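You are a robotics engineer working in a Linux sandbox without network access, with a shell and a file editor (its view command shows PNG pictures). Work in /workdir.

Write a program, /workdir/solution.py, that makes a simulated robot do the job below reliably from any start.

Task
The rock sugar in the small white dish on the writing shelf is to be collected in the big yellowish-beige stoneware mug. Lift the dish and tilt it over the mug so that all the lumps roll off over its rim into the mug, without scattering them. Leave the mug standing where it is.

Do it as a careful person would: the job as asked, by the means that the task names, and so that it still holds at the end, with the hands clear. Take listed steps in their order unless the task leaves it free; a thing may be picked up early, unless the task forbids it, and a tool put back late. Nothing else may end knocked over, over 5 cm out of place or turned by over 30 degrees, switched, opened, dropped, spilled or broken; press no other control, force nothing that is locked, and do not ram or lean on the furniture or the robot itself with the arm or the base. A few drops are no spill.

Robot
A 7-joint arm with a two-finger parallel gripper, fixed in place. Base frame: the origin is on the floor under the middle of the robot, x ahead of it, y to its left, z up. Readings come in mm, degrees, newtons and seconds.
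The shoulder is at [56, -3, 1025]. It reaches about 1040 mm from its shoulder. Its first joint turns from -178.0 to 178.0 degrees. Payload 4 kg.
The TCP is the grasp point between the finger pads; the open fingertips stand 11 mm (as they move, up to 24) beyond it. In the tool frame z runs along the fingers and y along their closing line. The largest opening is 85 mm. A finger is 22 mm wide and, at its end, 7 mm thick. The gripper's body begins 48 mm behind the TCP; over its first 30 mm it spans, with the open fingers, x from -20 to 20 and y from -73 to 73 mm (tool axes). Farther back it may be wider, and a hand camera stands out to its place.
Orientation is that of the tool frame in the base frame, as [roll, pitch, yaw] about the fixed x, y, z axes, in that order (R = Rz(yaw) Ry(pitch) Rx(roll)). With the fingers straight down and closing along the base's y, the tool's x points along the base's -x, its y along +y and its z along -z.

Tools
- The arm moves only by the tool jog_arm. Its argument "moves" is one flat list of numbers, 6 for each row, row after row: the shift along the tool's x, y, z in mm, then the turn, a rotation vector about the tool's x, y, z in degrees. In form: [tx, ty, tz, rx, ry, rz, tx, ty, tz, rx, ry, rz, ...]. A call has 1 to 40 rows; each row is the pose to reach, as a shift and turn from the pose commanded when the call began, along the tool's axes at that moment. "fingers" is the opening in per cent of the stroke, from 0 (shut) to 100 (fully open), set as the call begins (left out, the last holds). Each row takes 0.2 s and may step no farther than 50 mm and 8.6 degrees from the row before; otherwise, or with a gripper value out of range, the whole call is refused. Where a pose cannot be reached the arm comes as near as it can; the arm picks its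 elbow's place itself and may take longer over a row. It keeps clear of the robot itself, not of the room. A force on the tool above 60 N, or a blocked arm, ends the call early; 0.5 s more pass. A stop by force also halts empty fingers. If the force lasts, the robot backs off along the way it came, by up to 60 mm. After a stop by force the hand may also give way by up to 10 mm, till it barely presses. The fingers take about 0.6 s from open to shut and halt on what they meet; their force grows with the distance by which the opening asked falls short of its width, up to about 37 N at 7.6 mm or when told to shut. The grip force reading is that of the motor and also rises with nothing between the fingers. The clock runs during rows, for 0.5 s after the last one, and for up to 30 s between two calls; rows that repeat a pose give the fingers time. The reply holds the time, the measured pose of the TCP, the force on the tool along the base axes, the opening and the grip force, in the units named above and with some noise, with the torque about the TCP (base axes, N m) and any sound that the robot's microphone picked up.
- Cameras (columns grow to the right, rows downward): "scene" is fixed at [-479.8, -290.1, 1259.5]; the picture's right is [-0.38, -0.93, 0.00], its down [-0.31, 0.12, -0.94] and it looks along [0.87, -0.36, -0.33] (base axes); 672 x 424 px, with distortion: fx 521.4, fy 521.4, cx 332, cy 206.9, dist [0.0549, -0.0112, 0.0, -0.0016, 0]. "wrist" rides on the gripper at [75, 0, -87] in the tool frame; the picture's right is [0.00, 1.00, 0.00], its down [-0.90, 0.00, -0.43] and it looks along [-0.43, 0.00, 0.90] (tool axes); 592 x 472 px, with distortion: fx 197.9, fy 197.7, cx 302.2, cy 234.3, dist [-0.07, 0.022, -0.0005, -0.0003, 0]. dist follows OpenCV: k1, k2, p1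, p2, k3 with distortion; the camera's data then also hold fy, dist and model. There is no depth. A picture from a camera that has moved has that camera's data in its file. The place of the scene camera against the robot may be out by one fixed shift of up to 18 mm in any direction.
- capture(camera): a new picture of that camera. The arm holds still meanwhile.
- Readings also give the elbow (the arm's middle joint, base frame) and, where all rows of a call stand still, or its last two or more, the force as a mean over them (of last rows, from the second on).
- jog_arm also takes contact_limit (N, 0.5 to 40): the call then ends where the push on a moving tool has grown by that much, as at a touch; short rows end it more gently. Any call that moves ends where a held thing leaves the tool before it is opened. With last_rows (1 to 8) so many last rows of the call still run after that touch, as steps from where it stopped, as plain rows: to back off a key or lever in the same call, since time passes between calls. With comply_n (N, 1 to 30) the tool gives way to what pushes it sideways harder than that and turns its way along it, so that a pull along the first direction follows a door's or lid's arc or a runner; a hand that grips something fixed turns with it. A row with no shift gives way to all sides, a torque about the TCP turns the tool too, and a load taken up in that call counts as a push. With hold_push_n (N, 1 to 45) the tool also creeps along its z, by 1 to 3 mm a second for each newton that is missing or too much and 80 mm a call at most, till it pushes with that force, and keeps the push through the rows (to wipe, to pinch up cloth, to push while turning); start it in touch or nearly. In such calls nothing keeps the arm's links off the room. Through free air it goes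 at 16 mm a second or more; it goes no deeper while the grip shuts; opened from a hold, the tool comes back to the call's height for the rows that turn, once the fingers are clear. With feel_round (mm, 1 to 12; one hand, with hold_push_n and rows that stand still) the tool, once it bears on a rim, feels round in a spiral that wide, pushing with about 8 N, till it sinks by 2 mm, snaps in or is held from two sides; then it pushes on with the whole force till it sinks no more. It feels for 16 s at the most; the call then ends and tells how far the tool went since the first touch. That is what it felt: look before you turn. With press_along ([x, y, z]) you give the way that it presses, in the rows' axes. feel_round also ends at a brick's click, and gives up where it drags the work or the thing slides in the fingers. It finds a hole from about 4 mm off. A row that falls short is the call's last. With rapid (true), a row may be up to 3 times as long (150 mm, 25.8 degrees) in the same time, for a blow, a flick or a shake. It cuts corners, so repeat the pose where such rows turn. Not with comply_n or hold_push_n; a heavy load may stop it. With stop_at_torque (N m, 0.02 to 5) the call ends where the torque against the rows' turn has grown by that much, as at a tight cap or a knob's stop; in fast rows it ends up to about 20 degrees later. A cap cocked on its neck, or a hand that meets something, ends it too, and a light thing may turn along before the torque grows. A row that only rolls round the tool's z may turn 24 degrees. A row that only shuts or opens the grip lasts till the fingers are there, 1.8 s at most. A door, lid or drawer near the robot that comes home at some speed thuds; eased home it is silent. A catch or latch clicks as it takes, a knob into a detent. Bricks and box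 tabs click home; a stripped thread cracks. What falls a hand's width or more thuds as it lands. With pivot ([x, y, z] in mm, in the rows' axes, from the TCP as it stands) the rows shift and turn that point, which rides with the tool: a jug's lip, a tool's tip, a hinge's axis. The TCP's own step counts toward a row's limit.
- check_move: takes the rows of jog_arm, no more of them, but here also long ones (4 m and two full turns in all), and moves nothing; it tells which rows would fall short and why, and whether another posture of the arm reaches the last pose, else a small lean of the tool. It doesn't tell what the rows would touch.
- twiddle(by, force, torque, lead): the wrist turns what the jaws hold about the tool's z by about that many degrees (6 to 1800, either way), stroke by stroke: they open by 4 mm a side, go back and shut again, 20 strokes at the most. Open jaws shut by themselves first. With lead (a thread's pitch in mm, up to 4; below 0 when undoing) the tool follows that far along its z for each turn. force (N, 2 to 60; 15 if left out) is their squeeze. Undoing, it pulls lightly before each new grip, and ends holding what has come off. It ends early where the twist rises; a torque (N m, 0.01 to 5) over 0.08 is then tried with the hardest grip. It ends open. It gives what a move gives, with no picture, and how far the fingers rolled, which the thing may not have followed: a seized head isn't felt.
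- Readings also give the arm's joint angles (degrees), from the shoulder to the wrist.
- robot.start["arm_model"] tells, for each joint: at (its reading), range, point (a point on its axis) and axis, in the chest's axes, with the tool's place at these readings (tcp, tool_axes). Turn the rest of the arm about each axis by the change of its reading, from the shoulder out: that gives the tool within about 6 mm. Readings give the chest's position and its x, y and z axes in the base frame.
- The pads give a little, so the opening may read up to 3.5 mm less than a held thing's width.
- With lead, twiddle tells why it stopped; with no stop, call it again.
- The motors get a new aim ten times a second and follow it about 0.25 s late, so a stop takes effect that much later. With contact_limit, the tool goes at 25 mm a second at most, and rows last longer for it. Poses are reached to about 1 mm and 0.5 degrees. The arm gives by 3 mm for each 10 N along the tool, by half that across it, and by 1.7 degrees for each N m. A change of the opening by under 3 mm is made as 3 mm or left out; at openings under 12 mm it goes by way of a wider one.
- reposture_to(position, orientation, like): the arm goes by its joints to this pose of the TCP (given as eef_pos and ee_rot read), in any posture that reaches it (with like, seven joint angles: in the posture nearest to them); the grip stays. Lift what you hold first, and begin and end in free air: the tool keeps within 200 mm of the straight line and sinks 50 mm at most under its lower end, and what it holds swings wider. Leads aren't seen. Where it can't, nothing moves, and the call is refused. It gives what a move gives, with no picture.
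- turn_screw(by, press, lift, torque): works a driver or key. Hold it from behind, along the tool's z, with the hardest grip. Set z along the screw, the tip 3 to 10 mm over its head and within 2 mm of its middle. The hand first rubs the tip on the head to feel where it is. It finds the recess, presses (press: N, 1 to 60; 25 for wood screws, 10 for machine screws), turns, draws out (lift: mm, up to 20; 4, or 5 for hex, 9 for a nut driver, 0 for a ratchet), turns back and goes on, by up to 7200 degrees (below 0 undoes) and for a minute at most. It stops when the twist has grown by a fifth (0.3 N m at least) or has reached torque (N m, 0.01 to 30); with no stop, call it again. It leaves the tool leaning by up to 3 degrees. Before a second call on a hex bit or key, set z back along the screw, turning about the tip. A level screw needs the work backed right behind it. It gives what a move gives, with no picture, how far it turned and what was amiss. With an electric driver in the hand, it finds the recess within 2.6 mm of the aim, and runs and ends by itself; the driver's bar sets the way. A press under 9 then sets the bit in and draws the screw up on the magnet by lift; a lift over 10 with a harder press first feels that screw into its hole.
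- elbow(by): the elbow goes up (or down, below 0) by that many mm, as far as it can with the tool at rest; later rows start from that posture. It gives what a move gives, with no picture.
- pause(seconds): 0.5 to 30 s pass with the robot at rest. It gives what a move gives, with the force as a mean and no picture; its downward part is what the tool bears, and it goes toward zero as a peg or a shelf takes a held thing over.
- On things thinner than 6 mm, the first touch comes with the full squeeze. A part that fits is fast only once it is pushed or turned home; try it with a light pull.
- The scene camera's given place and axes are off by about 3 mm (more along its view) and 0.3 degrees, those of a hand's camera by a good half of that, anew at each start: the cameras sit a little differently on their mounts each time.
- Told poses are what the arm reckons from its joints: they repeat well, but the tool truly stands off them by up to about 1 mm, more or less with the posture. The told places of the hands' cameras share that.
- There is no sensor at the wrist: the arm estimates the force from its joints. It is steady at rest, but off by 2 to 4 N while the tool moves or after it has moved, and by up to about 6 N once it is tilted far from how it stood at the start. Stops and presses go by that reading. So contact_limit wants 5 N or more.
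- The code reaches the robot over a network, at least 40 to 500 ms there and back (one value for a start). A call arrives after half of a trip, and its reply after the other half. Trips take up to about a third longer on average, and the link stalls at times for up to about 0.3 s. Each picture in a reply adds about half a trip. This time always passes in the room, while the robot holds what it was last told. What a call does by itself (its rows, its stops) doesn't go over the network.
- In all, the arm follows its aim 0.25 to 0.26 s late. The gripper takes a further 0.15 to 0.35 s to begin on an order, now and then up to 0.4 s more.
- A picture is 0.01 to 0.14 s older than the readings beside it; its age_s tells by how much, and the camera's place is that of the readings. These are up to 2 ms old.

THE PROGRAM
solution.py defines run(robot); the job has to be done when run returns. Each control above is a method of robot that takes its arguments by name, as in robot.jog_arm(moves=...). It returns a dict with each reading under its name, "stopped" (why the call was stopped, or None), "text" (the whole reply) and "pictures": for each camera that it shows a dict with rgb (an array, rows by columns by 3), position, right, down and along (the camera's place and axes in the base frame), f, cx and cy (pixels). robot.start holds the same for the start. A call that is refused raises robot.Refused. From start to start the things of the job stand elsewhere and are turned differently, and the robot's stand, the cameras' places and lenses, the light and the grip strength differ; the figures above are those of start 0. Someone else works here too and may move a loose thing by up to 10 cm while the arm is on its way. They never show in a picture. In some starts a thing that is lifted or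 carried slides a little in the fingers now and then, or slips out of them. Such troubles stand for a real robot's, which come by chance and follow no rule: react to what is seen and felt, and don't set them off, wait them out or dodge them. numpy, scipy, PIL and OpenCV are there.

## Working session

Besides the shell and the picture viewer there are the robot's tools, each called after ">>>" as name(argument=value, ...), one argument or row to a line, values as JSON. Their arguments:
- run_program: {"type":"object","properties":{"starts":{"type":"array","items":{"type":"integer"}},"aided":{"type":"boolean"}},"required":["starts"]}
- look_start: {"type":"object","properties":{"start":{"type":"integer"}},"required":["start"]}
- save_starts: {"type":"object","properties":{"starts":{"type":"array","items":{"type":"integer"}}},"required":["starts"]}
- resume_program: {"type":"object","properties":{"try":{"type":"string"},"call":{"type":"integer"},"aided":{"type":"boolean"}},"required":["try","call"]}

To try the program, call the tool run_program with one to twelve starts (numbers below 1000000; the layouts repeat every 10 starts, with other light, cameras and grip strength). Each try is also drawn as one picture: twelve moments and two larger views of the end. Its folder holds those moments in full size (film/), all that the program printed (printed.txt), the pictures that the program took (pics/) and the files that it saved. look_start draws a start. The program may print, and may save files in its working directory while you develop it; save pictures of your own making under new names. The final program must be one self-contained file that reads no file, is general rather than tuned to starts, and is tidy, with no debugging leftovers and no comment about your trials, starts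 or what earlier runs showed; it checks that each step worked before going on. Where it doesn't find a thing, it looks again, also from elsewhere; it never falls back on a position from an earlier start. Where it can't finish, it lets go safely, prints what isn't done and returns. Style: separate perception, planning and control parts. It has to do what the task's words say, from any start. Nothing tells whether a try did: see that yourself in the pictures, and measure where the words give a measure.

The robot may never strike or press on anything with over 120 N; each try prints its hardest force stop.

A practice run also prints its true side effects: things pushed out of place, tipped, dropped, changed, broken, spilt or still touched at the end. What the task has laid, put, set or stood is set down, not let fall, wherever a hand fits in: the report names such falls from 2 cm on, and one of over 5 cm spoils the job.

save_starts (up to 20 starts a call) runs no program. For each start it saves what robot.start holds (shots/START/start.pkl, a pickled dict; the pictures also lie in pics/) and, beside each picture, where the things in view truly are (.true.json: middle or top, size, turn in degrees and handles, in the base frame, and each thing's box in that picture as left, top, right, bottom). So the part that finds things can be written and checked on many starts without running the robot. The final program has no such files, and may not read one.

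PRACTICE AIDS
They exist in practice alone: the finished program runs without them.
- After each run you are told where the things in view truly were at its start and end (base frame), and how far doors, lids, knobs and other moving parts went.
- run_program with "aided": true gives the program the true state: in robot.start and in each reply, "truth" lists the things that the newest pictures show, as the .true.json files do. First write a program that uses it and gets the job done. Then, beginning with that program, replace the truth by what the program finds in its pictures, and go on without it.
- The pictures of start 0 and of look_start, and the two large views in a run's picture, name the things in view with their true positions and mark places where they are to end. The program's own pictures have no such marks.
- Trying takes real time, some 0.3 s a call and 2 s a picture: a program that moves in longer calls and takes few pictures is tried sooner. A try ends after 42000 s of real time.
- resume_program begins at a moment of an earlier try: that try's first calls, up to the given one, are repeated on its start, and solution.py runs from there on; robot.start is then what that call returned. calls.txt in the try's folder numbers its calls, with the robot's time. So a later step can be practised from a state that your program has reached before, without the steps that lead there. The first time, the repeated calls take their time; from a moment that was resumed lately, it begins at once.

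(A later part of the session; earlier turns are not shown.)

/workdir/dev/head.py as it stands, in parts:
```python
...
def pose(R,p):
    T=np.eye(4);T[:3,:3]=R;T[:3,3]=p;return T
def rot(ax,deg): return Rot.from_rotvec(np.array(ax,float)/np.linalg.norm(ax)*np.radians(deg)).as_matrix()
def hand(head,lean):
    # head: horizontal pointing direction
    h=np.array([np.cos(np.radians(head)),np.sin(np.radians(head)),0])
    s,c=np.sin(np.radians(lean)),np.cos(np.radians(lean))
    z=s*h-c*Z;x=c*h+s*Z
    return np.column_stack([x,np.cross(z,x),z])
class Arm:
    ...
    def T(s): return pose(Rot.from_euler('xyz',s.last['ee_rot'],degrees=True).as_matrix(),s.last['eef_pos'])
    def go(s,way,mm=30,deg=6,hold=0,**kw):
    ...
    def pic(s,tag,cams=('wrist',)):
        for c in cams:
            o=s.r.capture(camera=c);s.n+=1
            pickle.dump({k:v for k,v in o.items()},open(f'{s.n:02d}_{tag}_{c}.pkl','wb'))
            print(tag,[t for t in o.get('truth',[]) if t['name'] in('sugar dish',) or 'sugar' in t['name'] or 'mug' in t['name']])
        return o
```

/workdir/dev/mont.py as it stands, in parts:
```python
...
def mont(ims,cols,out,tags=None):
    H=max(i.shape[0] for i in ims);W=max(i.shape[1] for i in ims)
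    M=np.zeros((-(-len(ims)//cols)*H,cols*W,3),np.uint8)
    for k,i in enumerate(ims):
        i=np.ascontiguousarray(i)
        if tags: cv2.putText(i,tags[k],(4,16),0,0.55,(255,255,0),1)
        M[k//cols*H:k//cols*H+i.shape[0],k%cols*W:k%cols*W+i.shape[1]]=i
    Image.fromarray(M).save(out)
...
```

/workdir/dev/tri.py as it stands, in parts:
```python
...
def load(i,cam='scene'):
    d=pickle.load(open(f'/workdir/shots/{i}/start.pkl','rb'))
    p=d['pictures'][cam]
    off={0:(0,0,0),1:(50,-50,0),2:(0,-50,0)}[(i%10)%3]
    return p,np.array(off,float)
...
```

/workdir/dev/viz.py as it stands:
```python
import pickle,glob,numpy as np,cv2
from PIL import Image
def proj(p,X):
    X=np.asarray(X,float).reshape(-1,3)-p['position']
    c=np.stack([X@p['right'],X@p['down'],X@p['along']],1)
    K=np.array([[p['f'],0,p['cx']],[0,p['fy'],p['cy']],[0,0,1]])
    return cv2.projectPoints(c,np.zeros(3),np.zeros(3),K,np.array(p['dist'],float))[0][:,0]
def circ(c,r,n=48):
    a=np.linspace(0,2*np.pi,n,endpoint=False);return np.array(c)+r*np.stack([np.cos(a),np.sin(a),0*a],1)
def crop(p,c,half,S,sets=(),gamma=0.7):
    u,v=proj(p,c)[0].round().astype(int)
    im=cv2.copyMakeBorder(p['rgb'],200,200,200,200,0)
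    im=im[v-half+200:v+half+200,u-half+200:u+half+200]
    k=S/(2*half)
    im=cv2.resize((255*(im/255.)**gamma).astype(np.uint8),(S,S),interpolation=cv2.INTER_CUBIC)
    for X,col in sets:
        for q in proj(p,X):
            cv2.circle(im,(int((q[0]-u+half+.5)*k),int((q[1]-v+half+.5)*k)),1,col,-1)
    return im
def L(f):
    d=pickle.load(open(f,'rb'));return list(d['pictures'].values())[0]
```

```bash
cd /workdir; for s in 0 1 3 4 5 6 7 8 9 10 11 12; do echo "== $s"; python3 - <<E
import re
w=None;j=None
for l in open('runs/004_start$s/printed.txt'):
    if l.startswith('time'):
        w=re.search(r'grip_width: ([-\d.]+)',l).group(1); j=re.search(r'joint angles: (\[.*?\])',l).group(1); ff=re.search(r'finger_force: ([-\d.]+)',l).group(1)
        if 'stopped' in l or 'short' in l or 'sound' in l: print('   !!',l[l.index('elbow'):].strip())
    m=re.match(r"(\w+) \[.*?'sugar dish', 'centre': (\[.*?\]).*?'yaw': ([-\d.]+), 'tilt': (\d+)",l)
    if m: last=(m.group(1),m.group(2),m.group(3),m.group(4))
    if 'INHAND' in l and last[0] not in('s1','s2','pre','low','mug'): print(*last,l.strip(),'w',w,ff,j if $s in (7,1) else '')
E
done
```

```text
== 0
lift [199.0, -621.0, 762.0] -90.0 2 INHAND [-12.7 -40.6  30.6] w 5.6 35.9 
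high [200.0, -621.0, 903.0] -90.0 2 INHAND [-12.7 -40.8  30.1] w 5.6 35.3 
t50 [57.0, -745.0, 904.0] -18.0 52 INHAND [-12.5 -39.1  30.5] w 5.6 35.1 
t80 [73.0, -744.0, 912.0] -18.0 82 INHAND [-14.4 -37.7  30.4] w 5.6 35.2 
t120 [89.0, -707.0, 924.0] -37.0 122 INHAND [-15.7 -38.2  31.6] w 5.6 35.2 
over [199.0, -621.0, 762.0] -90.0 3 INHAND [-11.5 -41.   30.9] w 5.2 34.8 
== 1
lift [248.0, -669.0, 762.0] -91.0 3 INHAND [-13.1 -39.8  29.6] w 6.0 41.8 [-65.8, 49.6, 11.9, 93.9, 24.2, 4.3, -42.4]
high [249.0, -671.0, 903.0] -91.0 3 INHAND [-12.5 -40.3  30. ] w 6.0 41.5 [-72.8, 36.3, 0.2, 87.5, 24.5, 24.6, -36.7]
t50 [107.0, -794.0, 903.0] -18.0 52 INHAND [-12.6 -40.4  30. ] w 6.0 41.7 [-104.5, 53.4, -37.7, 64.1, 44.9, 31.6, 65.2]
t80 [123.0, -792.0, 910.0] -17.0 82 INHAND [-12.9 -39.8  29.5] w 6.0 41.6 [-67.7, 47.3, 29.6, 95.3, 32.8, -31.6, 65.0]
t120 [140.0, -756.0, 920.0] -33.0 120 INHAND [-11.8 -40.5  30.6] w 5.6 41.4 [-55.0, 73.5, 39.4, 108.8, -15.4, -88.1, 94.4]
over [249.0, -685.0, 760.0] -91.0 28 INHAND [ -2.9 -39.2  40.3] w 4.0 38.7 [-66.5, 49.5, 10.9, 94.0, 34.4, 4.1, -52.6]
== 3
lift [198.0, -620.0, 762.0] -92.0 3 INHAND [-12.1 -39.7  29.7] w 6.0 40.9 
high [199.0, -621.0, 903.0] -92.0 3 INHAND [-12.5 -40.3  30.5] w 6.0 40.4 
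t50 [57.0, -745.0, 903.0] -18.0 51 INHAND [-12.7 -40.   30.9] w 6.0 40.5 
t80 [74.0, -742.0, 909.0] -17.0 81 INHAND [-12.1 -40.1  30.6] w 6.0 40.6 
t120 [90.0, -706.0, 920.0] -34.0 121 INHAND [-12.4 -40.   30.2] w 6.0 40.9 
over [199.0, -622.0, 762.0] -93.0 2 INHAND [-13.  -40.   30.3] w 6.0 40.9 
== 4
lift [248.0, -671.0, 763.0] -91.0 2 INHAND [-12.  -39.9  29.3] w 6.0 35.1 
high [248.0, -671.0, 904.0] -91.0 3 INHAND [-12.5 -40.1  28.7] w 6.0 34.7 
t50 [107.0, -793.0, 904.0] -18.0 52 INHAND [-12.8 -39.5  28.6] w 6.0 35.0 
t80 [124.0, -792.0, 911.0] -17.0 82 INHAND [-12.1 -39.1  28.9] w 6.0 34.9 
t120 [140.0, -754.0, 921.0] -36.0 122 INHAND [-12.7 -39.3  29.2] w 6.0 34.8 
over [249.0, -671.0, 763.0] -91.0 3 INHAND [-12.8 -40.4  29.1] w 6.0 35.0 
== 5
lift [199.0, -671.0, 764.0] -89.0 3 INHAND [-12.2 -40.   28.7] w 5.9 39.8 
high [198.0, -669.0, 904.0] -89.0 3 INHAND [-12.6 -40.   29.1] w 5.9 39.7 
t50 [58.0, -793.0, 905.0] -16.0 51 INHAND [-11.7 -40.   28. ] w 5.9 39.7 
t80 [74.0, -791.0, 910.0] -16.0 82 INHAND [-10.8 -40.1  28.7] w 5.9 40.0 
t120 [90.0, -752.0, 919.0] -36.0 121 INHAND [-11.4 -40.2  27.6] w 5.9 39.7 
over [199.0, -670.0, 763.0] -89.0 3 INHAND [-12.2 -39.4  28.4] w 5.9 40.0 
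== 6
lift [198.0, -621.0, 763.0] -90.0 3 INHAND [-12.8 -39.8  29.8] w 6.0 22.5 
high [198.0, -620.0, 903.0] -90.0 3 INHAND [-13.  -40.4  29.2] w 5.6 22.2 
t50 [59.0, -747.0, 901.0] -12.0 49 INHAND [-11.  -39.6  34.3] w 5.2 20.7 
t80 [76.0, -746.0, 907.0] -9.0 79 INHAND [-10.7 -39.5  34.7] w 5.2 20.9 
t120 [91.0, -709.0, 919.0] -29.0 118 INHAND [-10.9 -40.6  33.6] w 5.2 21.4 
over [201.0, -625.0, 762.0] -90.0 8 INHAND [-10.9 -40.5  34.2] w 4.8 21.0 
== 7
lift [248.0, -671.0, 762.0] -90.0 3 INHAND [-12.7 -40.1  29.1] w 5.5 32.1 [-66.8, 49.6, 9.9, 93.8, 46.1, 5.2, -63.9]
high [248.0, -670.0, 904.0] -90.0 3 INHAND [-12.9 -39.7  29.4] w 5.5 32.0 [-81.0, 37.0, -13.0, 87.4, 40.6, 27.8, -49.1]
t50 [106.0, -795.0, 903.0] -17.0 52 INHAND [-12.5 -39.6  30.2] w 5.5 31.5 [-108.0, 56.2, -47.5, 64.2, 57.5, 35.3, 58.8]
t80 [124.0, -792.0, 911.0] -17.0 82 INHAND [-12.2 -39.5  29.5] w 5.5 32.0 [-113.8, 56.7, -50.3, 93.2, 148.3, 31.4, -5.3]
   !! elbow: [-192.0, -335.9, 996.1] | out of reach, approached as far as the arm can: row 9 (row 9: joint 5 at its end (1 is at the shoulder); short by 6.0 mm and 4.0 degrees)
t120 [130.0, -780.0, 917.0] -25.0 101 INHAND [-12.4 -39.7  29.9] w 5.5 31.7 [-125.2, 94.8, -88.0, 104.2, 175.0, 59.2, 34.6]
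   !! elbow: [-186.1, -332.0, 942.9] | out of reach, approached as far as the arm can: row 1 (row 1: joint 5 at its end (1 is at the shoulder); short by 9.0 mm and 5.0 degrees)
over [249.0, -671.0, 762.0] -90.0 3 INHAND [-12.9 -40.   30.1] w 5.5 31.5 [-107.9, 98.6, -103.3, 92.1, 131.5, 91.1, -68.1]
== 8
lift [198.0, -670.0, 763.0] -90.0 2 INHAND [-12.6 -39.9  28.9] w 6.0 42.1 
high [199.0, -675.0, 901.0] -91.0 9 INHAND [ -9.9 -40.1  34.4] w 5.2 40.5 
t50 [59.0, -797.0, 900.0] -13.0 49 INHAND [-10.2 -40.   34.2] w 5.2 41.0 
t80 [76.0, -795.0, 907.0] -9.0 79 INHAND [-10.  -40.2  33.9] w 5.2 40.3 
t120 [92.0, -759.0, 920.0] -28.0 118 INHAND [-10.7 -40.2  34.2] w 5.2 40.6 
over [200.0, -676.0, 761.0] -91.0 11 INHAND [ -9.5 -40.4  34.6] w 4.8 39.9 
== 9
lift [199.0, -620.0, 762.0] -90.0 3 INHAND [-13.1 -40.4  30.1] w 5.9 20.1 
high [199.0, -619.0, 903.0] -90.0 3 INHAND [-13.4 -40.4  29.7] w 5.5 20.0 
t50 [57.0, -744.0, 903.0] -17.0 52 INHAND [-12.6 -39.6  30.1] w 5.5 19.9 
t80 [74.0, -743.0, 909.0] -17.0 82 INHAND [-11.6 -40.3  30.8] w 5.5 20.2 
t120 [91.0, -705.0, 919.0] -35.0 122 INHAND [-11.  -40.6  29.4] w 5.9 19.7 
over [200.0, -625.0, 760.0] -90.0 11 INHAND [-11.1 -41.1  34.5] w 4.8 19.6 
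== 10
lift [198.0, -622.0, 748.0] -91.0 6 INHAND [-19.7 -39.9  42.2] w 3.2 32.5 
   !! elbow: [112.0, -233.0, 1371.1] | stopped in row 7: the held thing left the tool; the commanded pose is now the measured one
lost [167.0, -617.0, 745.0] -104.0 0 INHAND [-73.9  -9.3 114.1] w 0.0 29.6 
== 11
lift [248.0, -671.0, 762.0] -90.0 2 INHAND [-12.6 -40.1  29.9] w 5.6 39.5 
high [249.0, -669.0, 902.0] -90.0 3 INHAND [-13.3 -39.7  30. ] w 5.6 39.5 
t50 [107.0, -794.0, 902.0] -17.0 52 INHAND [-12.9 -40.2  30.6] w 5.6 39.6 
t80 [124.0, -793.0, 910.0] -17.0 81 INHAND [-12.4 -39.6  30.5] w 5.6 39.5 
t120 [139.0, -755.0, 921.0] -36.0 122 INHAND [-13.2 -39.3  29.9] w 5.6 39.3 
over [249.0, -672.0, 761.0] -90.0 5 INHAND [-11.9 -39.8  32.3] w 5.2 38.7 
== 12
lift [199.0, -670.0, 764.0] -92.0 3 INHAND [-11.6 -40.2  29.2] w 6.0 36.5 
high [198.0, -671.0, 903.0] -92.0 3 INHAND [-11.7 -40.1  29.8] w 6.0 37.2 
t50 [58.0, -796.0, 903.0] -17.0 51 INHAND [-12.4 -39.   31.7] w 6.0 37.1 
t80 [76.0, -795.0, 908.0] -11.0 79 INHAND [-10.3 -39.6  33.3] w 5.6 36.6 
t120 [91.0, -758.0, 919.0] -28.0 118 INHAND [-10.5 -40.7  32.9] w 5.6 36.4 
over [199.0, -679.0, 761.0] -93.0 11 INHAND [ -7.7 -40.4  34.7] w 5.2 35.4 
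```

```bash
cd /workdir; cat > dev/exp3.py <<'E'
import builtins
_f=open('log.txt','w')
def print(*a): builtins.print(*a,file=_f,flush=True)
def run(robot):
    a=Arm(robot)
    def st(tag):
        t=[t for t in a.last['truth'] if t['name']=='sugar dish'][0];T=a.T();L=a.last
        print('##',tag,L['time'],t['centre'],t['yaw'],t['tilt'],(T[:3,:3].T@(np.array(t['centre'])-T[:3,3])).round(1),'w',L['grip_width'],L['finger_force'],np.round(L['joint angles']).astype(int),L['stopped'] or '', 'SHORT' if 'short' in L['text'] else '')
    def elbow():
        a.last=robot.elbow(by=150);print(a.last['text'].split('\n')[-1]);st('elbow')
    def az(p): return np.degrees(np.arctan2(p[1],p[0]-60))
    th={t['name']:t for t in robot.start['truth']}
    dish=np.array(th['sugar dish']['centre'])+[0,0,25];mug=np.array(th['stoneware mug']['centre'])+[16.5,4.4,68]
    mid=(dish+mug)/2
    phi=20;D=21
    up=lambda T,h:pose(T[:3,:3],T[:3,3]+Z*h)
    p=[mid[0]-40,mid[1]+130,1000]
    a.go([pose(hand(az(p),25),p)]);st('s1');elbow();a.pic('s1')
    head=az(dish-[40,0,0]);R=hand(head,phi);h=rot(Z,head)[:,0]
    off=(D+11*np.sin(np.radians(phi)))*np.tan(np.radians(phi))/2
    G=pose(R,dish+41.5*R[:,1]+off*h-D*Z-24*R[:,2])
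    a.go([up(G,110)],fingers=32);st('pre');elbow();a.pic('pre')
    a.go([up(G,30)],mm=25);a.go([G],mm=10,hold=1);st('at')
    a.go([G],hold=2,fingers=0);st('shut')
    if not a.go([up(G,15)],mm=5):st('lost');return
    st('lift');a.pic('lift')
    if not a.go([up(G,160)],mm=20):st('lost');return
    st('high')
    inhand=np.linalg.inv(pose(rot(Z,head+90),dish))@G
    aa=np.linspace(0,2*np.pi,72);prof=np.concatenate([np.stack([r*np.cos(aa),r*np.sin(aa),0*aa+z],1) for r,z in[(45,0),(43,-25),(27,-50)]])
    def at(t):
        lam=np.interp(t,[0,30,80],[0,10,45])
        R0=rot([0,1,0],t);S=rot(Z,lam);b=-(R0@S@inhand[:3,2])
        R=rot(Z,az(mug)+180-np.degrees(np.arctan2(b[1],b[0])))@R0
        u=np.cross(R[:,1],Z)
        lip=R@[43,0,0]
        p=mug+u*np.interp(t,[0,30,70,100,130],[43,20,-8,-8,0])-lip*[1,1,0]
        p[2]=mug[2]+12-(prof@R.T)[:,2].min()
        return pose(R@S,p)@inhand
    if not a.go([at(0)],mm=25,deg=4):st('lost');return
    st('t0');elbow()
    t0=0
    for t in [40,75,100,120]:
        if not a.go([at(x) for x in np.arange(t0+2.5,t+.1,2.5)],mm=15,deg=7):st('lost');return
        t0=t
        st(f't{t}')
        if t>=75:a.pic(f't{t}')
    a.pic('end',('scene',))
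    if not a.go([at(x) for x in np.arange(115,-1,-5)],mm=30,deg=8):st('lost');return
    st('back')
    if not a.go([up(G,160),up(G,20)],mm=25):st('lost');return
    st('over');a.pic('over')
    a.go([up(G,0)],mm=4,hold=1)
    a.go([a.T()],hold=2,fingers=32)
    a.go([up(G,60),up(G,160)],mm=20);st('end')
E
cat dev/head.py dev/exp3.py > solution.py
```

```text
(no output)
```

>>> run_program(
  starts=[1,6,7,8,9,10],
  aided=true,
)

```text
start 1: the program ran to its end; ended at 52 s after 28 calls; force stops 0; side effects: none; picture: runs/005_start1/film.png
truly, at the start (base frame, mm): sugar dish middle [250.0, -670.0, 745.0], turned -90.0 degrees; stoneware mug middle [124.0, -754.0, 787.0], turned -165.0 degrees; crumpled wrapper middle [-368.0, -641.0, 1151.0], turned 180.0 degrees
truly, at the end (base frame, mm): sugar dish middle [249.0, -681.0, 745.0], turned -98.0 degrees; stoneware mug middle [124.0, -754.0, 787.0], turned -165.0 degrees; pencil middle [198.0, -884.0, 809.0], turned -29.0 degrees; pen middle [250.0, -886.0, 795.0], turned -152.0 degrees; marker pen middle [227.0, -883.0, 791.0], turned 17.0 degrees; pencil middle [253.0, -915.0, 809.0], turned 150.0 degrees; pen middle [201.0, -915.0, 795.0], turned 29.0 degrees; pen pot middle [225.0, -900.0, 769.0], turned -90.0 degrees; booklet middle [419.0, -807.0, 786.0], turned -173.0 degrees; pen middle [224.0, -928.0, 795.0], turned 91.0 degrees; booklet middle [420.0, -809.0, 782.0], turned -173.0 degrees; letter middle [430.0, -820.0, 789.0], its own corners [[484.0, -646.0, 789.0], [284.0, -711.0, 789.0], [376.0, -994.0, 786.0], [575.0, -929.0, 785.0]], 100% lying open; booklet middle [438.0, -814.0, 774.0], turned -180.0 degrees; booklet middle [434.0, -810.0, 763.0], turned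 -179.0 degrees; wallet middle [100.0, -890.0, 729.0], turned -80.0 degrees; magazine middle [435.0, -811.0, 754.0], turned 178.0 degrees

start 6: the program ran to its end; ended at 47 s after 28 calls; force stops 0; side effects: none; picture: runs/005_start6/film.png
truly, at the start (base frame, mm): sugar dish middle [200.0, -620.0, 745.0], turned -90.0 degrees; stoneware mug middle [74.0, -704.0, 787.0], turned -165.0 degrees; crumpled wrapper middle [-418.0, -591.0, 1151.0], turned 180.0 degrees
truly, at the end (base frame, mm): sugar dish middle [199.0, -630.0, 745.0], turned -90.0 degrees; stoneware mug middle [74.0, -704.0, 787.0], turned -165.0 degrees; pencil middle [148.0, -834.0, 809.0], turned -29.0 degrees; pen middle [200.0, -836.0, 795.0], turned -152.0 degrees; marker pen middle [177.0, -833.0, 791.0], turned 17.0 degrees; pencil middle [203.0, -865.0, 809.0], turned 150.0 degrees; pen middle [151.0, -865.0, 795.0], turned 29.0 degrees; pen pot middle [175.0, -850.0, 769.0], turned -90.0 degrees; booklet middle [369.0, -757.0, 786.0], turned -173.0 degrees; pen middle [174.0, -878.0, 795.0], turned 91.0 degrees; booklet middle [370.0, -759.0, 782.0], turned -173.0 degrees; letter middle [380.0, -770.0, 789.0], its own corners [[434.0, -596.0, 789.0], [234.0, -661.0, 789.0], [326.0, -944.0, 786.0], [525.0, -879.0, 785.0]], 100% lying open; booklet middle [388.0, -764.0, 774.0], turned -180.0 degrees; booklet middle [384.0, -760.0, 763.0], turned -179.0 degrees; wallet middle [50.0, -840.0, 729.0], turned -80.0 degrees; magazine middle [385.0, -761.0, 754.0], turned 178.0 degrees

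start 7: the program ran to its end; ended at 51 s after 28 calls; force stops 0; side effects: none; picture: runs/005_start7/film.png
truly, at the start (base frame, mm): sugar dish middle [250.0, -670.0, 745.0], turned -90.0 degrees; stoneware mug middle [124.0, -754.0, 787.0], turned -165.0 degrees; crumpled wrapper middle [-368.0, -641.0, 1151.0], turned -180.0 degrees
truly, at the end (base frame, mm): sugar dish middle [249.0, -671.0, 745.0], turned -92.0 degrees; stoneware mug middle [124.0, -754.0, 787.0], turned -165.0 degrees; pencil middle [198.0, -884.0, 809.0], turned -29.0 degrees; pen middle [250.0, -886.0, 795.0], turned -152.0 degrees; marker pen middle [228.0, -883.0, 791.0], turned 17.0 degrees; pencil middle [253.0, -915.0, 809.0], turned 150.0 degrees; pen middle [201.0, -915.0, 795.0], turned 29.0 degrees; pen pot middle [226.0, -900.0, 769.0], turned -90.0 degrees; pen middle [224.0, -928.0, 795.0], turned 91.0 degrees; booklet middle [420.0, -807.0, 786.0], turned -173.0 degrees; booklet middle [420.0, -809.0, 782.0], turned -173.0 degrees; letter middle [430.0, -820.0, 789.0], its own corners [[484.0, -646.0, 789.0], [284.0, -711.0, 789.0], [376.0, -994.0, 786.0], [575.0, -929.0, 785.0]], 100% lying open; booklet middle [439.0, -814.0, 774.0], turned -180.0 degrees; booklet middle [434.0, -809.0, 763.0], turned -179.0 degrees; wallet middle [100.0, -890.0, 729.0], turned -80.0 degrees; magazine middle [436.0, -811.0, 754.0], turned 178.0 degrees

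start 8: the program ran to its end; ended at 48 s after 28 calls; force stops 0; side effects: none; picture: runs/005_start8/film.png
truly, at the start (base frame, mm): sugar dish middle [200.0, -670.0, 745.0], turned -90.0 degrees; stoneware mug middle [74.0, -754.0, 787.0], turned -165.0 degrees
truly, at the end (base frame, mm): sugar dish middle [199.0, -677.0, 745.0], turned -91.0 degrees; stoneware mug middle [74.0, -754.0, 787.0], turned -165.0 degrees; pencil middle [148.0, -884.0, 809.0], turned -29.0 degrees; pen middle [200.0, -886.0, 795.0], turned -152.0 degrees; marker pen middle [177.0, -883.0, 791.0], turned 17.0 degrees; pencil middle [203.0, -915.0, 809.0], turned 150.0 degrees; pen middle [151.0, -915.0, 795.0], turned 29.0 degrees; pen pot middle [175.0, -900.0, 769.0], turned -90.0 degrees; booklet middle [369.0, -807.0, 786.0], turned -173.0 degrees; pen middle [174.0, -928.0, 795.0], turned 91.0 degrees; booklet middle [370.0, -809.0, 782.0], turned -173.0 degrees; letter middle [380.0, -820.0, 789.0], its own corners [[434.0, -646.0, 789.0], [234.0, -711.0, 789.0], [326.0, -994.0, 786.0], [525.0, -929.0, 785.0]], 100% lying open; booklet middle [388.0, -814.0, 774.0], turned -180.0 degrees; booklet middle [384.0, -810.0, 763.0], turned -179.0 degrees; wallet middle [50.0, -890.0, 729.0], turned -80.0 degrees; magazine middle [385.0, -811.0, 754.0], turned 178.0 degrees

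start 9: the program ran to its end; ended at 49 s after 28 calls; force stops 0; side effects: none; picture: runs/005_start9/film.png
truly, at the start (base frame, mm): sugar dish middle [200.0, -620.0, 745.0], turned -90.0 degrees; stoneware mug middle [74.0, -704.0, 787.0], turned -165.0 degrees
truly, at the end (base frame, mm): sugar dish middle [198.0, -633.0, 745.0], turned -90.0 degrees; stoneware mug middle [74.0, -704.0, 787.0], turned -165.0 degrees; pencil middle [148.0, -834.0, 809.0], turned -29.0 degrees; pen middle [200.0, -836.0, 795.0], turned -152.0 degrees; marker pen middle [177.0, -833.0, 791.0], turned 17.0 degrees; pencil middle [203.0, -865.0, 809.0], turned 150.0 degrees; pen middle [151.0, -865.0, 795.0], turned 29.0 degrees; pen pot middle [175.0, -850.0, 769.0], turned -90.0 degrees; booklet middle [369.0, -757.0, 786.0], turned -173.0 degrees; booklet middle [370.0, -759.0, 782.0], turned -173.0 degrees; pen middle [174.0, -878.0, 795.0], turned 91.0 degrees; letter middle [380.0, -770.0, 789.0], its own corners [[434.0, -596.0, 789.0], [234.0, -661.0, 789.0], [326.0, -944.0, 786.0], [525.0, -879.0, 785.0]], 100% lying open; booklet middle [388.0, -764.0, 774.0], turned -180.0 degrees; booklet middle [384.0, -760.0, 763.0], turned -179.0 degrees; magazine middle [385.0, -761.0, 754.0], turned 178.0 degrees; wallet middle [50.0, -840.0, 729.0], turned -80.0 degrees

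start 10: the program ran to its end; ended at 48 s after 28 calls; force stops 0; side effects: none; picture: runs/005_start10/film.png
truly, at the start (base frame, mm): sugar dish middle [200.0, -620.0, 745.0], turned -90.0 degrees; stoneware mug middle [74.0, -704.0, 787.0], turned -165.0 degrees; crumpled wrapper middle [-418.0, -591.0, 1151.0], turned 180.0 degrees
truly, at the end (base frame, mm): sugar dish middle [199.0, -627.0, 745.0], turned -94.0 degrees; stoneware mug middle [74.0, -704.0, 787.0], turned -165.0 degrees; pencil middle [148.0, -834.0, 809.0], turned -29.0 degrees; pen middle [200.0, -836.0, 795.0], turned -152.0 degrees; marker pen middle [177.0, -833.0, 791.0], turned 17.0 degrees; pencil middle [203.0, -865.0, 809.0], turned 150.0 degrees; pen middle [151.0, -865.0, 795.0], turned 29.0 degrees; pen pot middle [175.0, -850.0, 769.0], turned -90.0 degrees; booklet middle [369.0, -757.0, 786.0], turned -173.0 degrees; pen middle [174.0, -878.0, 795.0], turned 91.0 degrees; booklet middle [370.0, -759.0, 782.0], turned -173.0 degrees; letter middle [380.0, -770.0, 789.0], its own corners [[434.0, -596.0, 789.0], [234.0, -661.0, 789.0], [326.0, -944.0, 786.0], [525.0, -879.0, 785.0]], 100% lying open; booklet middle [388.0, -764.0, 774.0], turned -180.0 degrees; booklet middle [384.0, -760.0, 763.0], turned -179.0 degrees; wallet middle [50.0, -840.0, 729.0], turned -80.0 degrees; magazine middle [385.0, -761.0, 754.0], turned 178.0 degrees
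```

```bash
cd /workdir; for s in 1 6 7 8 9 10; do echo "== $s"; grep '##' runs/005_start$s/log.txt | cut -c4-; done; grep -B1 '## elbow' runs/005_start7/log.txt
```

```text
== 1
s1 4.3 [250.0, -670.0, 745.0] -90.0 0 [-13.  -79.  275.1] w 85.2 0.1 [-86  24  -7  90   5  41  -4]  
elbow 5.4 [250.0, -670.0, 745.0] -90.0 0 [-12.7 -79.5 275. ] w 85.2 0.0 [-86  24  -7  90   5  41  -4]  
pre 7.7 [250.0, -670.0, 745.0] -90.0 0 [-44.4 -40.1 130.2] w 27.6 0.1 [-80  47  -6  70   6  43  -4]  
elbow 8.7 [250.0, -670.0, 745.0] -90.0 0 [-44.4 -40.4 129.6] w 27.6 0.1 [-81  47  -6  70   6  43  -4]  
at 12.3 [250.0, -670.0, 745.0] -90.0 0 [ -4.6 -41.7  25.3] w 27.6 0.1 [-80  56  -5  75   8  30  -6]  
shut 13.7 [250.0, -671.0, 746.0] -90.0 1 [ -4.7 -40.6  27.5] w 6.0 42.5 [-81  55  -6  75   8  30  -4]  
lift 15.0 [248.0, -671.0, 757.0] -91.0 3 [ -5.5 -40.3  27.8] w 6.0 41.7 [-80  54  -5  75   8  31  -6]  
high 17.7 [251.0, -672.0, 902.0] -91.0 5 [ -4.8 -40.8  29.9] w 6.0 41.5 [-80  44  -6  66   6  51  -3]  
t0 19.6 [140.0, -753.0, 888.0] -98.0 7 [ -3.2 -40.9  30.7] w 5.6 41.3 [-89  54  -5  49   3  58   2]  
elbow 20.6 [139.0, -753.0, 888.0] -98.0 7 [ -3.7 -40.5  30.9] w 5.6 41.1 [-89  54  -5  49   3  58   2]  
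t40 25.0 [128.0, -785.0, 902.0] -19.0 41 [ -3.6 -40.6  29.9] w 5.6 41.5 [-94  50 -18  62  23  32  69]  
t75 28.6 [135.0, -795.0, 906.0] 5.0 72 [ -3.2 -40.8  30.1] w 5.6 40.9 [-64  48  30  92  30 -23  79]  
t100 31.6 [138.0, -778.0, 914.0] -6.0 97 [ -3.7 -40.9  29.9] w 5.6 41.2 [-51  65  45 107  -5 -64  97]  
t120 34.3 [143.0, -757.0, 919.0] -18.0 117 [ -3.5 -41.   30.5] w 5.6 41.9 [-50  80  43 105 -28 -87 102]  
back 42.3 [141.0, -753.0, 888.0] -100.0 11 [ -2.9 -41.2  31.4] w 5.6 40.9 [-92  54 -12  48  11  59  -1]  
over 45.5 [251.0, -676.0, 761.0] -97.0 13 [ -2.7 -40.4  31.8] w 5.2 40.8 [-83  54 -10  74  14  33 -10]  
end 52.2 [249.0, -681.0, 745.0] -98.0 0 [-46.  -38.  171.6] w 26.8 0.0 [-82  44 -10  68  11  48  -8]  
== 6
s1 4.0 [200.0, -620.0, 745.0] -90.0 0 [-18.4 -87.4 272.2] w 85.2 0.1 [-88  17  -4 100   2  38  -2]  
elbow 4.8 [200.0, -620.0, 745.0] -90.0 0 [-19.1 -86.7 272.2] w 85.2 0.1 [-88  17  -4 100   2  37  -2]  
pre 6.7 [200.0, -620.0, 745.0] -90.0 0 [-43.1 -41.4 130. ] w 27.2 0.0 [-83  39  -3  85   3  36  -2]  
elbow 7.6 [200.0, -620.0, 745.0] -90.0 0 [-43.1 -41.2 130. ] w 27.2 0.1 [-83  39  -3  85   3  36  -2]  
at 10.4 [200.0, -620.0, 745.0] -90.0 0 [ -6.1 -41.7  26.4] w 27.2 0.0 [-82  49  -2  90   3  21  -3]  
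shut 11.6 [200.0, -622.0, 746.0] -93.0 1 [ -4.4 -40.9  27.3] w 6.4 22.6 [-83  49  -2  90   3  21  -2]  
lift 12.7 [199.0, -621.0, 756.0] -92.0 3 [ -4.9 -40.6  28.9] w 6.0 22.0 [-82  48  -2  89   5  23  -4]  
high 15.0 [199.0, -623.0, 902.0] -91.0 4 [ -4.  -40.5  30.3] w 5.6 21.7 [-83  36  -3  81   3  43  -2]  
t0 16.8 [90.0, -702.0, 888.0] -98.0 4 [ -4.1 -40.8  30.2] w 5.6 22.0 [-94  45  -4  66   2  49   3]  
elbow 17.6 [90.0, -702.0, 888.0] -98.0 4 [ -4.4 -40.8  30.5] w 5.6 21.7 [-94  45  -4  66   2  49   3]  
t40 21.8 [74.0, -735.0, 901.0] -22.0 42 [ -4.4 -40.2  30.7] w 5.6 21.7 [-99  43 -18  76  24  25  66]  
t75 25.1 [82.0, -745.0, 906.0] -2.0 75 [ -4.1 -40.7  30.5] w 5.6 22.1 [-62  45  36 104  25 -30  82]  
t100 27.8 [88.0, -728.0, 914.0] -12.0 98 [ -2.7 -40.7  30.6] w 5.6 22.0 [-53  63  45 118  -5 -73  97]  
t120 30.1 [92.0, -707.0, 918.0] -26.0 118 [ -3.5 -41.   30.2] w 5.6 21.7 [-52  80  40 114 -30 -96 100]  
back 37.3 [90.0, -705.0, 888.0] -95.0 11 [ -1.7 -41.   32.5] w 5.2 21.3 [-97  46 -10  66   8  49   0]  
over 40.3 [201.0, -627.0, 761.0] -89.0 10 [ -1.8 -40.7  32.5] w 5.2 21.1 [-85  48  -7  89  12  24 -10]  
end 46.9 [199.0, -630.0, 745.0] -90.0 0 [-45.9 -37.5 173.1] w 26.8 0.0 [-86  36  -9  82   9  42  -6]  
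== 7
s1 4.0 [250.0, -670.0, 745.0] -90.0 0 [-12.5 -78.8 274.8] w 85.1 0.1 [-98  26 -26  89  19  43 -14]  
elbow 5.5 [250.0, -670.0, 745.0] -90.0 0 [-13.4 -78.9 275.4] w 85.1 0.1 [-87  24  -8  90   6  41  -4]  
pre 7.7 [250.0, -670.0, 745.0] -90.0 0 [-43.4 -41.8 129.2] w 27.6 0.0 [-81  47  -6  70   7  43  -4]  
elbow 8.6 [250.0, -670.0, 745.0] -90.0 0 [-42.9 -42.  129.6] w 27.6 0.0 [-81  47  -6  70   7  43  -4]  
at 12.2 [250.0, -670.0, 745.0] -90.0 0 [ -4.7 -41.   25.5] w 27.6 0.0 [-80  55  -4  75   7  30  -5]  
shut 13.5 [251.0, -672.0, 746.0] -92.0 1 [ -5.  -41.1  27.5] w 6.0 32.0 [-80  55  -5  75   7  30  -5]  
lift 14.8 [248.0, -670.0, 756.0] -92.0 3 [ -5.5 -40.1  28.4] w 6.0 31.6 [-81  54  -6  74   9  32  -6]  
high 17.4 [249.0, -671.0, 903.0] -92.0 2 [ -5.5 -40.6  29. ] w 6.0 32.1 [-81  44  -7  66   7  50  -4]  
t0 19.5 [139.0, -751.0, 889.0] -98.0 3 [ -5.8 -40.3  28.6] w 6.0 32.4 [-90  54  -6  48   4  58   2]  
elbow 20.4 [139.0, -751.0, 889.0] -98.0 3 [ -5.6 -40.   28.8] w 6.0 32.3 [-90  54  -6  48   4  58   2]  
t40 24.7 [125.0, -785.0, 904.0] -23.0 42 [ -5.7 -39.8  28.5] w 6.0 32.2 [-95  50 -20  61  25  34  68]  
t75 28.4 [134.0, -794.0, 907.0] -2.0 77 [ -5.1 -40.   28.8] w 6.0 32.2 [-64  48  30  93  28 -24  80]  
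t100 31.3 [138.0, -776.0, 916.0] -13.0 101 [ -5.2 -40.8  28.2] w 6.0 32.0 [-51  65  46 107  -4 -64  96]  
t120 33.9 [142.0, -755.0, 920.0] -24.0 122 [ -5.  -40.6  28.2] w 6.0 32.0 [-49  81  44 105 -29 -87 101]  
back 41.5 [139.0, -751.0, 890.0] -98.0 2 [ -5.3 -40.3  28.4] w 6.0 32.3 [-92  54 -12  49  11  58  -2]  
over 44.6 [249.0, -671.0, 762.0] -91.0 3 [ -5.1 -40.5  28.5] w 6.0 32.2 [-83  54 -10  74  15  33 -10]  
end 50.7 [249.0, -671.0, 745.0] -92.0 0 [-59.  -39.4 177. ] w 26.9 0.1 [-85  45 -14  66  13  51  -8]  
== 8
s1 4.0 [200.0, -670.0, 745.0] -90.0 0 [-19.6 -88.3 271.9] w 85.2 0.1 [-90  24  -6  91   4  41  -3]  
elbow 4.8 [200.0, -670.0, 745.0] -90.0 0 [-20.1 -88.4 272.2] w 85.2 0.1 [-90  23  -6  91   4  40  -3]  
pre 7.3 [200.0, -670.0, 745.0] -90.0 0 [-42.8 -40.8 129.4] w 27.2 0.0 [-84  45  -5  74   5  42  -3]  
elbow 8.2 [200.0, -670.0, 745.0] -90.0 0 [-42.9 -40.8 129.6] w 27.2 0.1 [-84  45  -5  74   5  42  -3]  
at 11.1 [200.0, -670.0, 745.0] -90.0 0 [ -5.6 -41.2  26. ] w 26.8 0.1 [-83  54  -3  78   5  28  -4]  
shut 12.2 [201.0, -673.0, 746.0] -93.0 1 [ -3.7 -41.   28.9] w 6.0 41.7 [-84  54  -4  78   5  28  -3]  
lift 13.5 [198.0, -672.0, 756.0] -92.0 3 [ -4.1 -40.5  29. ] w 6.0 41.4 [-84  53  -3  78   5  30  -3]  
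high 15.8 [200.0, -674.0, 898.0] -90.0 4 [ -3.9 -40.4  33.7] w 5.6 41.1 [-84  42  -5  69   5  49  -3]  
t0 17.6 [90.0, -753.0, 886.0] -96.0 4 [ -4.3 -40.3  32.9] w 5.6 41.4 [-93  53  -4  51   2  56   3]  
elbow 18.5 [89.0, -753.0, 886.0] -96.0 4 [ -4.4 -40.3  33.3] w 5.6 41.3 [-93  53  -4  51   2  56   3]  
t40 22.7 [74.0, -786.0, 898.0] -21.0 42 [ -4.9 -41.   32.9] w 5.6 41.0 [-98  50 -18  62  23  32  69]  
t75 26.1 [81.0, -798.0, 905.0] -1.0 75 [ -4.4 -40.9  34. ] w 5.6 41.6 [-68  47  29  93  28 -23  81]  
t100 28.8 [87.0, -781.0, 914.0] -13.0 99 [ -3.2 -41.6  33.6] w 5.2 40.8 [-55  64  45 108  -5 -65  97]  
t120 31.1 [91.0, -761.0, 919.0] -27.0 118 [ -3.5 -41.7  33.9] w 5.2 40.6 [-54  80  42 105 -28 -88 102]  
back 38.4 [90.0, -754.0, 884.0] -96.0 6 [ -3.6 -40.6  34.2] w 5.2 41.3 [-95  53 -10  50   9  57   0]  
over 41.4 [200.0, -675.0, 759.0] -90.0 6 [ -3.7 -40.2  34.5] w 5.2 40.5 [-86  53  -8  77  12  32  -8]  
end 48.0 [199.0, -677.0, 745.0] -91.0 0 [-49.9 -38.2 171.2] w 26.8 0.1 [-86  42  -8  71   9  46  -6]  
== 9
s1 4.0 [200.0, -620.0, 745.0] -90.0 0 [-19. -87. 272.] w 85.1 0.1 [-96  18 -14 100   9  37  -7]  
elbow 4.9 [200.0, -620.0, 745.0] -90.0 0 [-19.3 -86.7 272.6] w 85.1 0.1 [-96  18 -14 100   9  37  -7]  
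pre 7.1 [200.0, -620.0, 745.0] -90.0 0 [-43.1 -41.4 129.3] w 27.3 0.2 [-88  40 -12  85  14  36 -10]  
elbow 8.0 [200.0, -620.0, 745.0] -90.0 0 [-43.3 -41.4 129.1] w 27.3 0.0 [-88  40 -12  85  14  36 -10]  
at 11.1 [200.0, -620.0, 745.0] -90.0 0 [ -5.  -42.3  26.1] w 27.3 0.0 [-86  50  -8  90  15  22 -12]  
shut 12.3 [202.0, -622.0, 746.0] -93.0 1 [ -4.5 -42.2  27.1] w 6.4 20.4 [-86  50  -8  89  15  22 -12]  
lift 13.5 [200.0, -621.0, 756.0] -92.0 3 [ -5.5 -41.8  28.8] w 5.9 20.0 [-86  48  -8  89  15  24 -12]  
high 15.9 [200.0, -622.0, 903.0] -91.0 4 [ -4.1 -41.1  29.9] w 5.5 20.1 [-89  36 -14  81  12  43  -8]  
t0 17.7 [90.0, -702.0, 888.0] -98.0 4 [ -4.5 -41.1  30.5] w 5.5 20.5 [-97  46 -12  66  10  48  -2]  
elbow 18.6 [90.0, -701.0, 889.0] -98.0 4 [ -5.  -40.9  29.6] w 5.5 20.2 [-97  46 -12  66  10  48  -2]  
t40 22.9 [75.0, -734.0, 901.0] -22.0 42 [ -2.9 -41.3  29.6] w 5.5 19.6 [-103   44  -25   76   34   28   59]  
t75 26.3 [84.0, -744.0, 906.0] -2.0 76 [ -2.7 -40.7  29.5] w 5.5 20.4 [-58  47  44 104  30 -33  73]  
t100 29.0 [87.0, -727.0, 914.0] -15.0 100 [ -2.9 -40.9  29.9] w 5.5 19.4 [-49  67  52 118  -5 -72  90]  
t120 31.4 [94.0, -706.0, 915.0] -25.0 117 [ -0.8 -40.9  28.9] w 5.5 19.6 [-48  84  47 115 -33 -91  93]  
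back 38.9 [90.0, -705.0, 888.0] -95.0 10 [ -2.4 -41.6  32.5] w 5.3 18.8 [-100   46  -17   66   16   50   -6]  
over 42.1 [201.0, -626.0, 759.0] -87.0 14 [ -1.7 -40.9  33.8] w 4.8 18.4 [-88  48 -12  89  20  25 -16]  
end 48.7 [198.0, -633.0, 745.0] -90.0 0 [-42.3 -35.  174.2] w 26.8 0.0 [-90  37 -17  83  17  42 -13]  
== 10
s1 4.0 [200.0, -620.0, 745.0] -90.0 0 [-19.2 -87.6 272. ] w 85.3 0.1 [-102   19  -22  100   14   38  -12]  
elbow 4.8 [200.0, -620.0, 745.0] -90.0 0 [-18.9 -87.1 272.1] w 85.3 0.1 [-102   19  -22  100   14   38  -12]  
pre 6.7 [200.0, -620.0, 745.0] -90.0 0 [-44.4 -41.  129.7] w 27.7 0.0 [-92  41 -18  85  20  37 -16]  
elbow 8.1 [200.0, -620.0, 745.0] -90.0 0 [-43.6 -40.9 129.8] w 27.7 0.1 [-86  40  -9  85  10  36  -8]  
at 10.9 [200.0, -620.0, 745.0] -90.0 0 [ -5.9 -41.3  26.8] w 27.7 0.1 [-85  50  -6  90  11  21  -8]  
shut 12.1 [201.0, -623.0, 745.0] -93.0 1 [ -3.7 -41.2  28.8] w 6.1 36.1 [-86  50  -7  90  10  21  -8]  
lift 13.3 [198.0, -623.0, 755.0] -92.0 4 [ -3.8 -40.4  29.3] w 6.1 35.7 [-84  48  -5  89  11  23  -9]  
high 15.6 [200.0, -622.0, 903.0] -92.0 4 [ -4.  -40.7  30. ] w 5.8 35.6 [-86  36  -8  81   7  43  -5]  
t0 17.4 [90.0, -704.0, 889.0] -98.0 5 [ -3.  -40.9  30. ] w 5.8 35.4 [-95  45  -6  66   4  49   2]  
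elbow 18.2 [89.0, -703.0, 889.0] -98.0 5 [ -3.7 -40.3  29.9] w 5.8 35.9 [-95  45  -6  66   4  49   2]  
t40 22.4 [75.0, -735.0, 902.0] -22.0 42 [ -4.3 -40.   30. ] w 5.8 35.9 [-101   44  -21   76   29   26   63]  
t75 25.8 [81.0, -745.0, 906.0] -2.0 75 [ -3.6 -40.1  30.9] w 5.8 35.0 [-60  45  39 104  28 -31  78]  
t100 28.5 [88.0, -728.0, 915.0] -14.0 99 [ -4.3 -40.6  30.1] w 5.8 35.4 [-51  65  48 118  -5 -72  94]  
t120 30.8 [91.0, -707.0, 919.0] -27.0 119 [ -4.4 -40.5  30.2] w 5.8 35.4 [-51  82  43 115 -31 -94  97]  
back 38.1 [90.0, -703.0, 889.0] -98.0 6 [ -3.  -40.3  30.4] w 5.8 35.0 [-98  46 -14  66  12  49  -3]  
over 41.2 [201.0, -625.0, 762.0] -92.0 6 [ -3.2 -40.9  30.6] w 5.8 35.6 [-87  48  -9  89  16  24 -14]  
end 47.7 [199.0, -627.0, 745.0] -94.0 0 [-51.9 -38.3 173.1] w 26.6 0.1 [-88  36 -12  83  12  42  -9]  
chest axes: [[1.0, 0.0, 0.0], [0.0, 1.0, 0.0], [0.0, 0.0, 1.0]]
## elbow 5.5 [250.0, -670.0, 745.0] -90.0 0 [-13.4 -78.9 275.4] w 85.1 0.1 [-87  24  -8  90   6  41  -4]  
--
chest axes: [[1.0, 0.0, 0.0], [0.0, 1.0, 0.0], [0.0, 0.0, 1.0]]
## elbow 8.6 [250.0, -670.0, 745.0] -90.0 0 [-42.9 -42.  129.6] w 27.6 0.0 [-81  47  -6  70   7  43  -4]  
--
chest axes: [[1.0, 0.0, 0.0], [0.0, 1.0, 0.0], [0.0, 0.0, 1.0]]
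## elbow 20.4 [139.0, -751.0, 889.0] -98.0 3 [ -5.6 -40.   28.8] w 6.0 32.3 [-90  54  -6  48   4  58   2]  
```

```bash
cd /workdir; cat > dev/hm.py <<'E'
import sys;sys.path.insert(0,'/workdir/dev')
from viz import *;from mont import *
from scipy.spatial.transform import Rotation as Rot
import itertools
def boxes(w):
    h=w/2;tip=24-13*(w/85)**2.5
    B=[]
    for s in(1,-1):
        B+=[[(-11,11),(s*h,s*(h+8)),(tip-38,tip)],
            [(-14,14),(s*h,s*(h+30)),(tip-58,tip-38)],
            [(-20,20),(0,s*(60+h*.3)),(-95,tip-58)]]
    B+=[[(-38,38),(-42,42),(-150,-65)],[(58,92),(-16,16),(-110,-75)],[(0,85),(-47,47),(-190,-150)],[(-68,-30),(-16,16),(-150,-110)],[(-47,47),(-47,47),(-310,-150)]]
    return B
def draw(f,k,box,n=99):
    d=pickle.load(open(f,'rb'));p=list(d['pictures'].values())[0]
    R=Rot.from_euler('xyz',d['ee_rot'],degrees=True).as_matrix();t=np.array(d['eef_pos'])
    im=cv2.resize(g(p['rgb'],.55),None,fx=k,fy=k,interpolation=cv2.INTER_CUBIC)
    for b in boxes(d['grip_width'])[:n]:
        C=np.array(list(itertools.product(*b)),float)
        for i,j in itertools.combinations(range(8),2):
            if bin(i^j).count('1')==1:
                X=np.linspace(C[i],C[j],12)@R.T+t
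                c=(X-p['position']);ok=c@p['along']>0.45*np.linalg.norm(c,axis=1)
                if ok.sum()<2:continue
                q=(proj(p,X[ok])+.5)*k
                cv2.polylines(im,[q.astype(np.int32)],False,(255,0,0),1)
    return im[int(box[1]*k):int(box[3]*k),int(box[0]*k):int(box[2]*k)]
R='runs/003_start2/'
a=[draw(R+f,2.4,(170,170,430,400)) for f in['05_lift_scene.pkl','23_t100_scene.pkl','27_t120_scene.pkl']]
b=[draw(R+f,1.1,(0,0,592,472),6) for f in['01_pre_wrist.pkl','04_lift_wrist.pkl','34_mug_wrist.pkl']]
mont(a+b,3,'dev/v/a.png')
E
python3 dev/hm.py
```

```text
Traceback (most recent call last):
  File "/workdir/dev/hm.py", line 29, in <module>
    a=[draw(R+f,2.4,(170,170,430,400)) for f in['05_lift_scene.pkl','23_t100_scene.pkl','27_t120_scene.pkl']]
       ~~~~^^^^^^^^^^^^^^^^^^^^^^^^^^^
  File "/workdir/dev/hm.py", line 16, in draw
    R=Rot.from_euler('xyz',d['ee_rot'],degrees=True).as_matrix();t=np.array(d['eef_pos'])
                           ~^^^^^^^^^^
KeyError: 'ee_rot'
```

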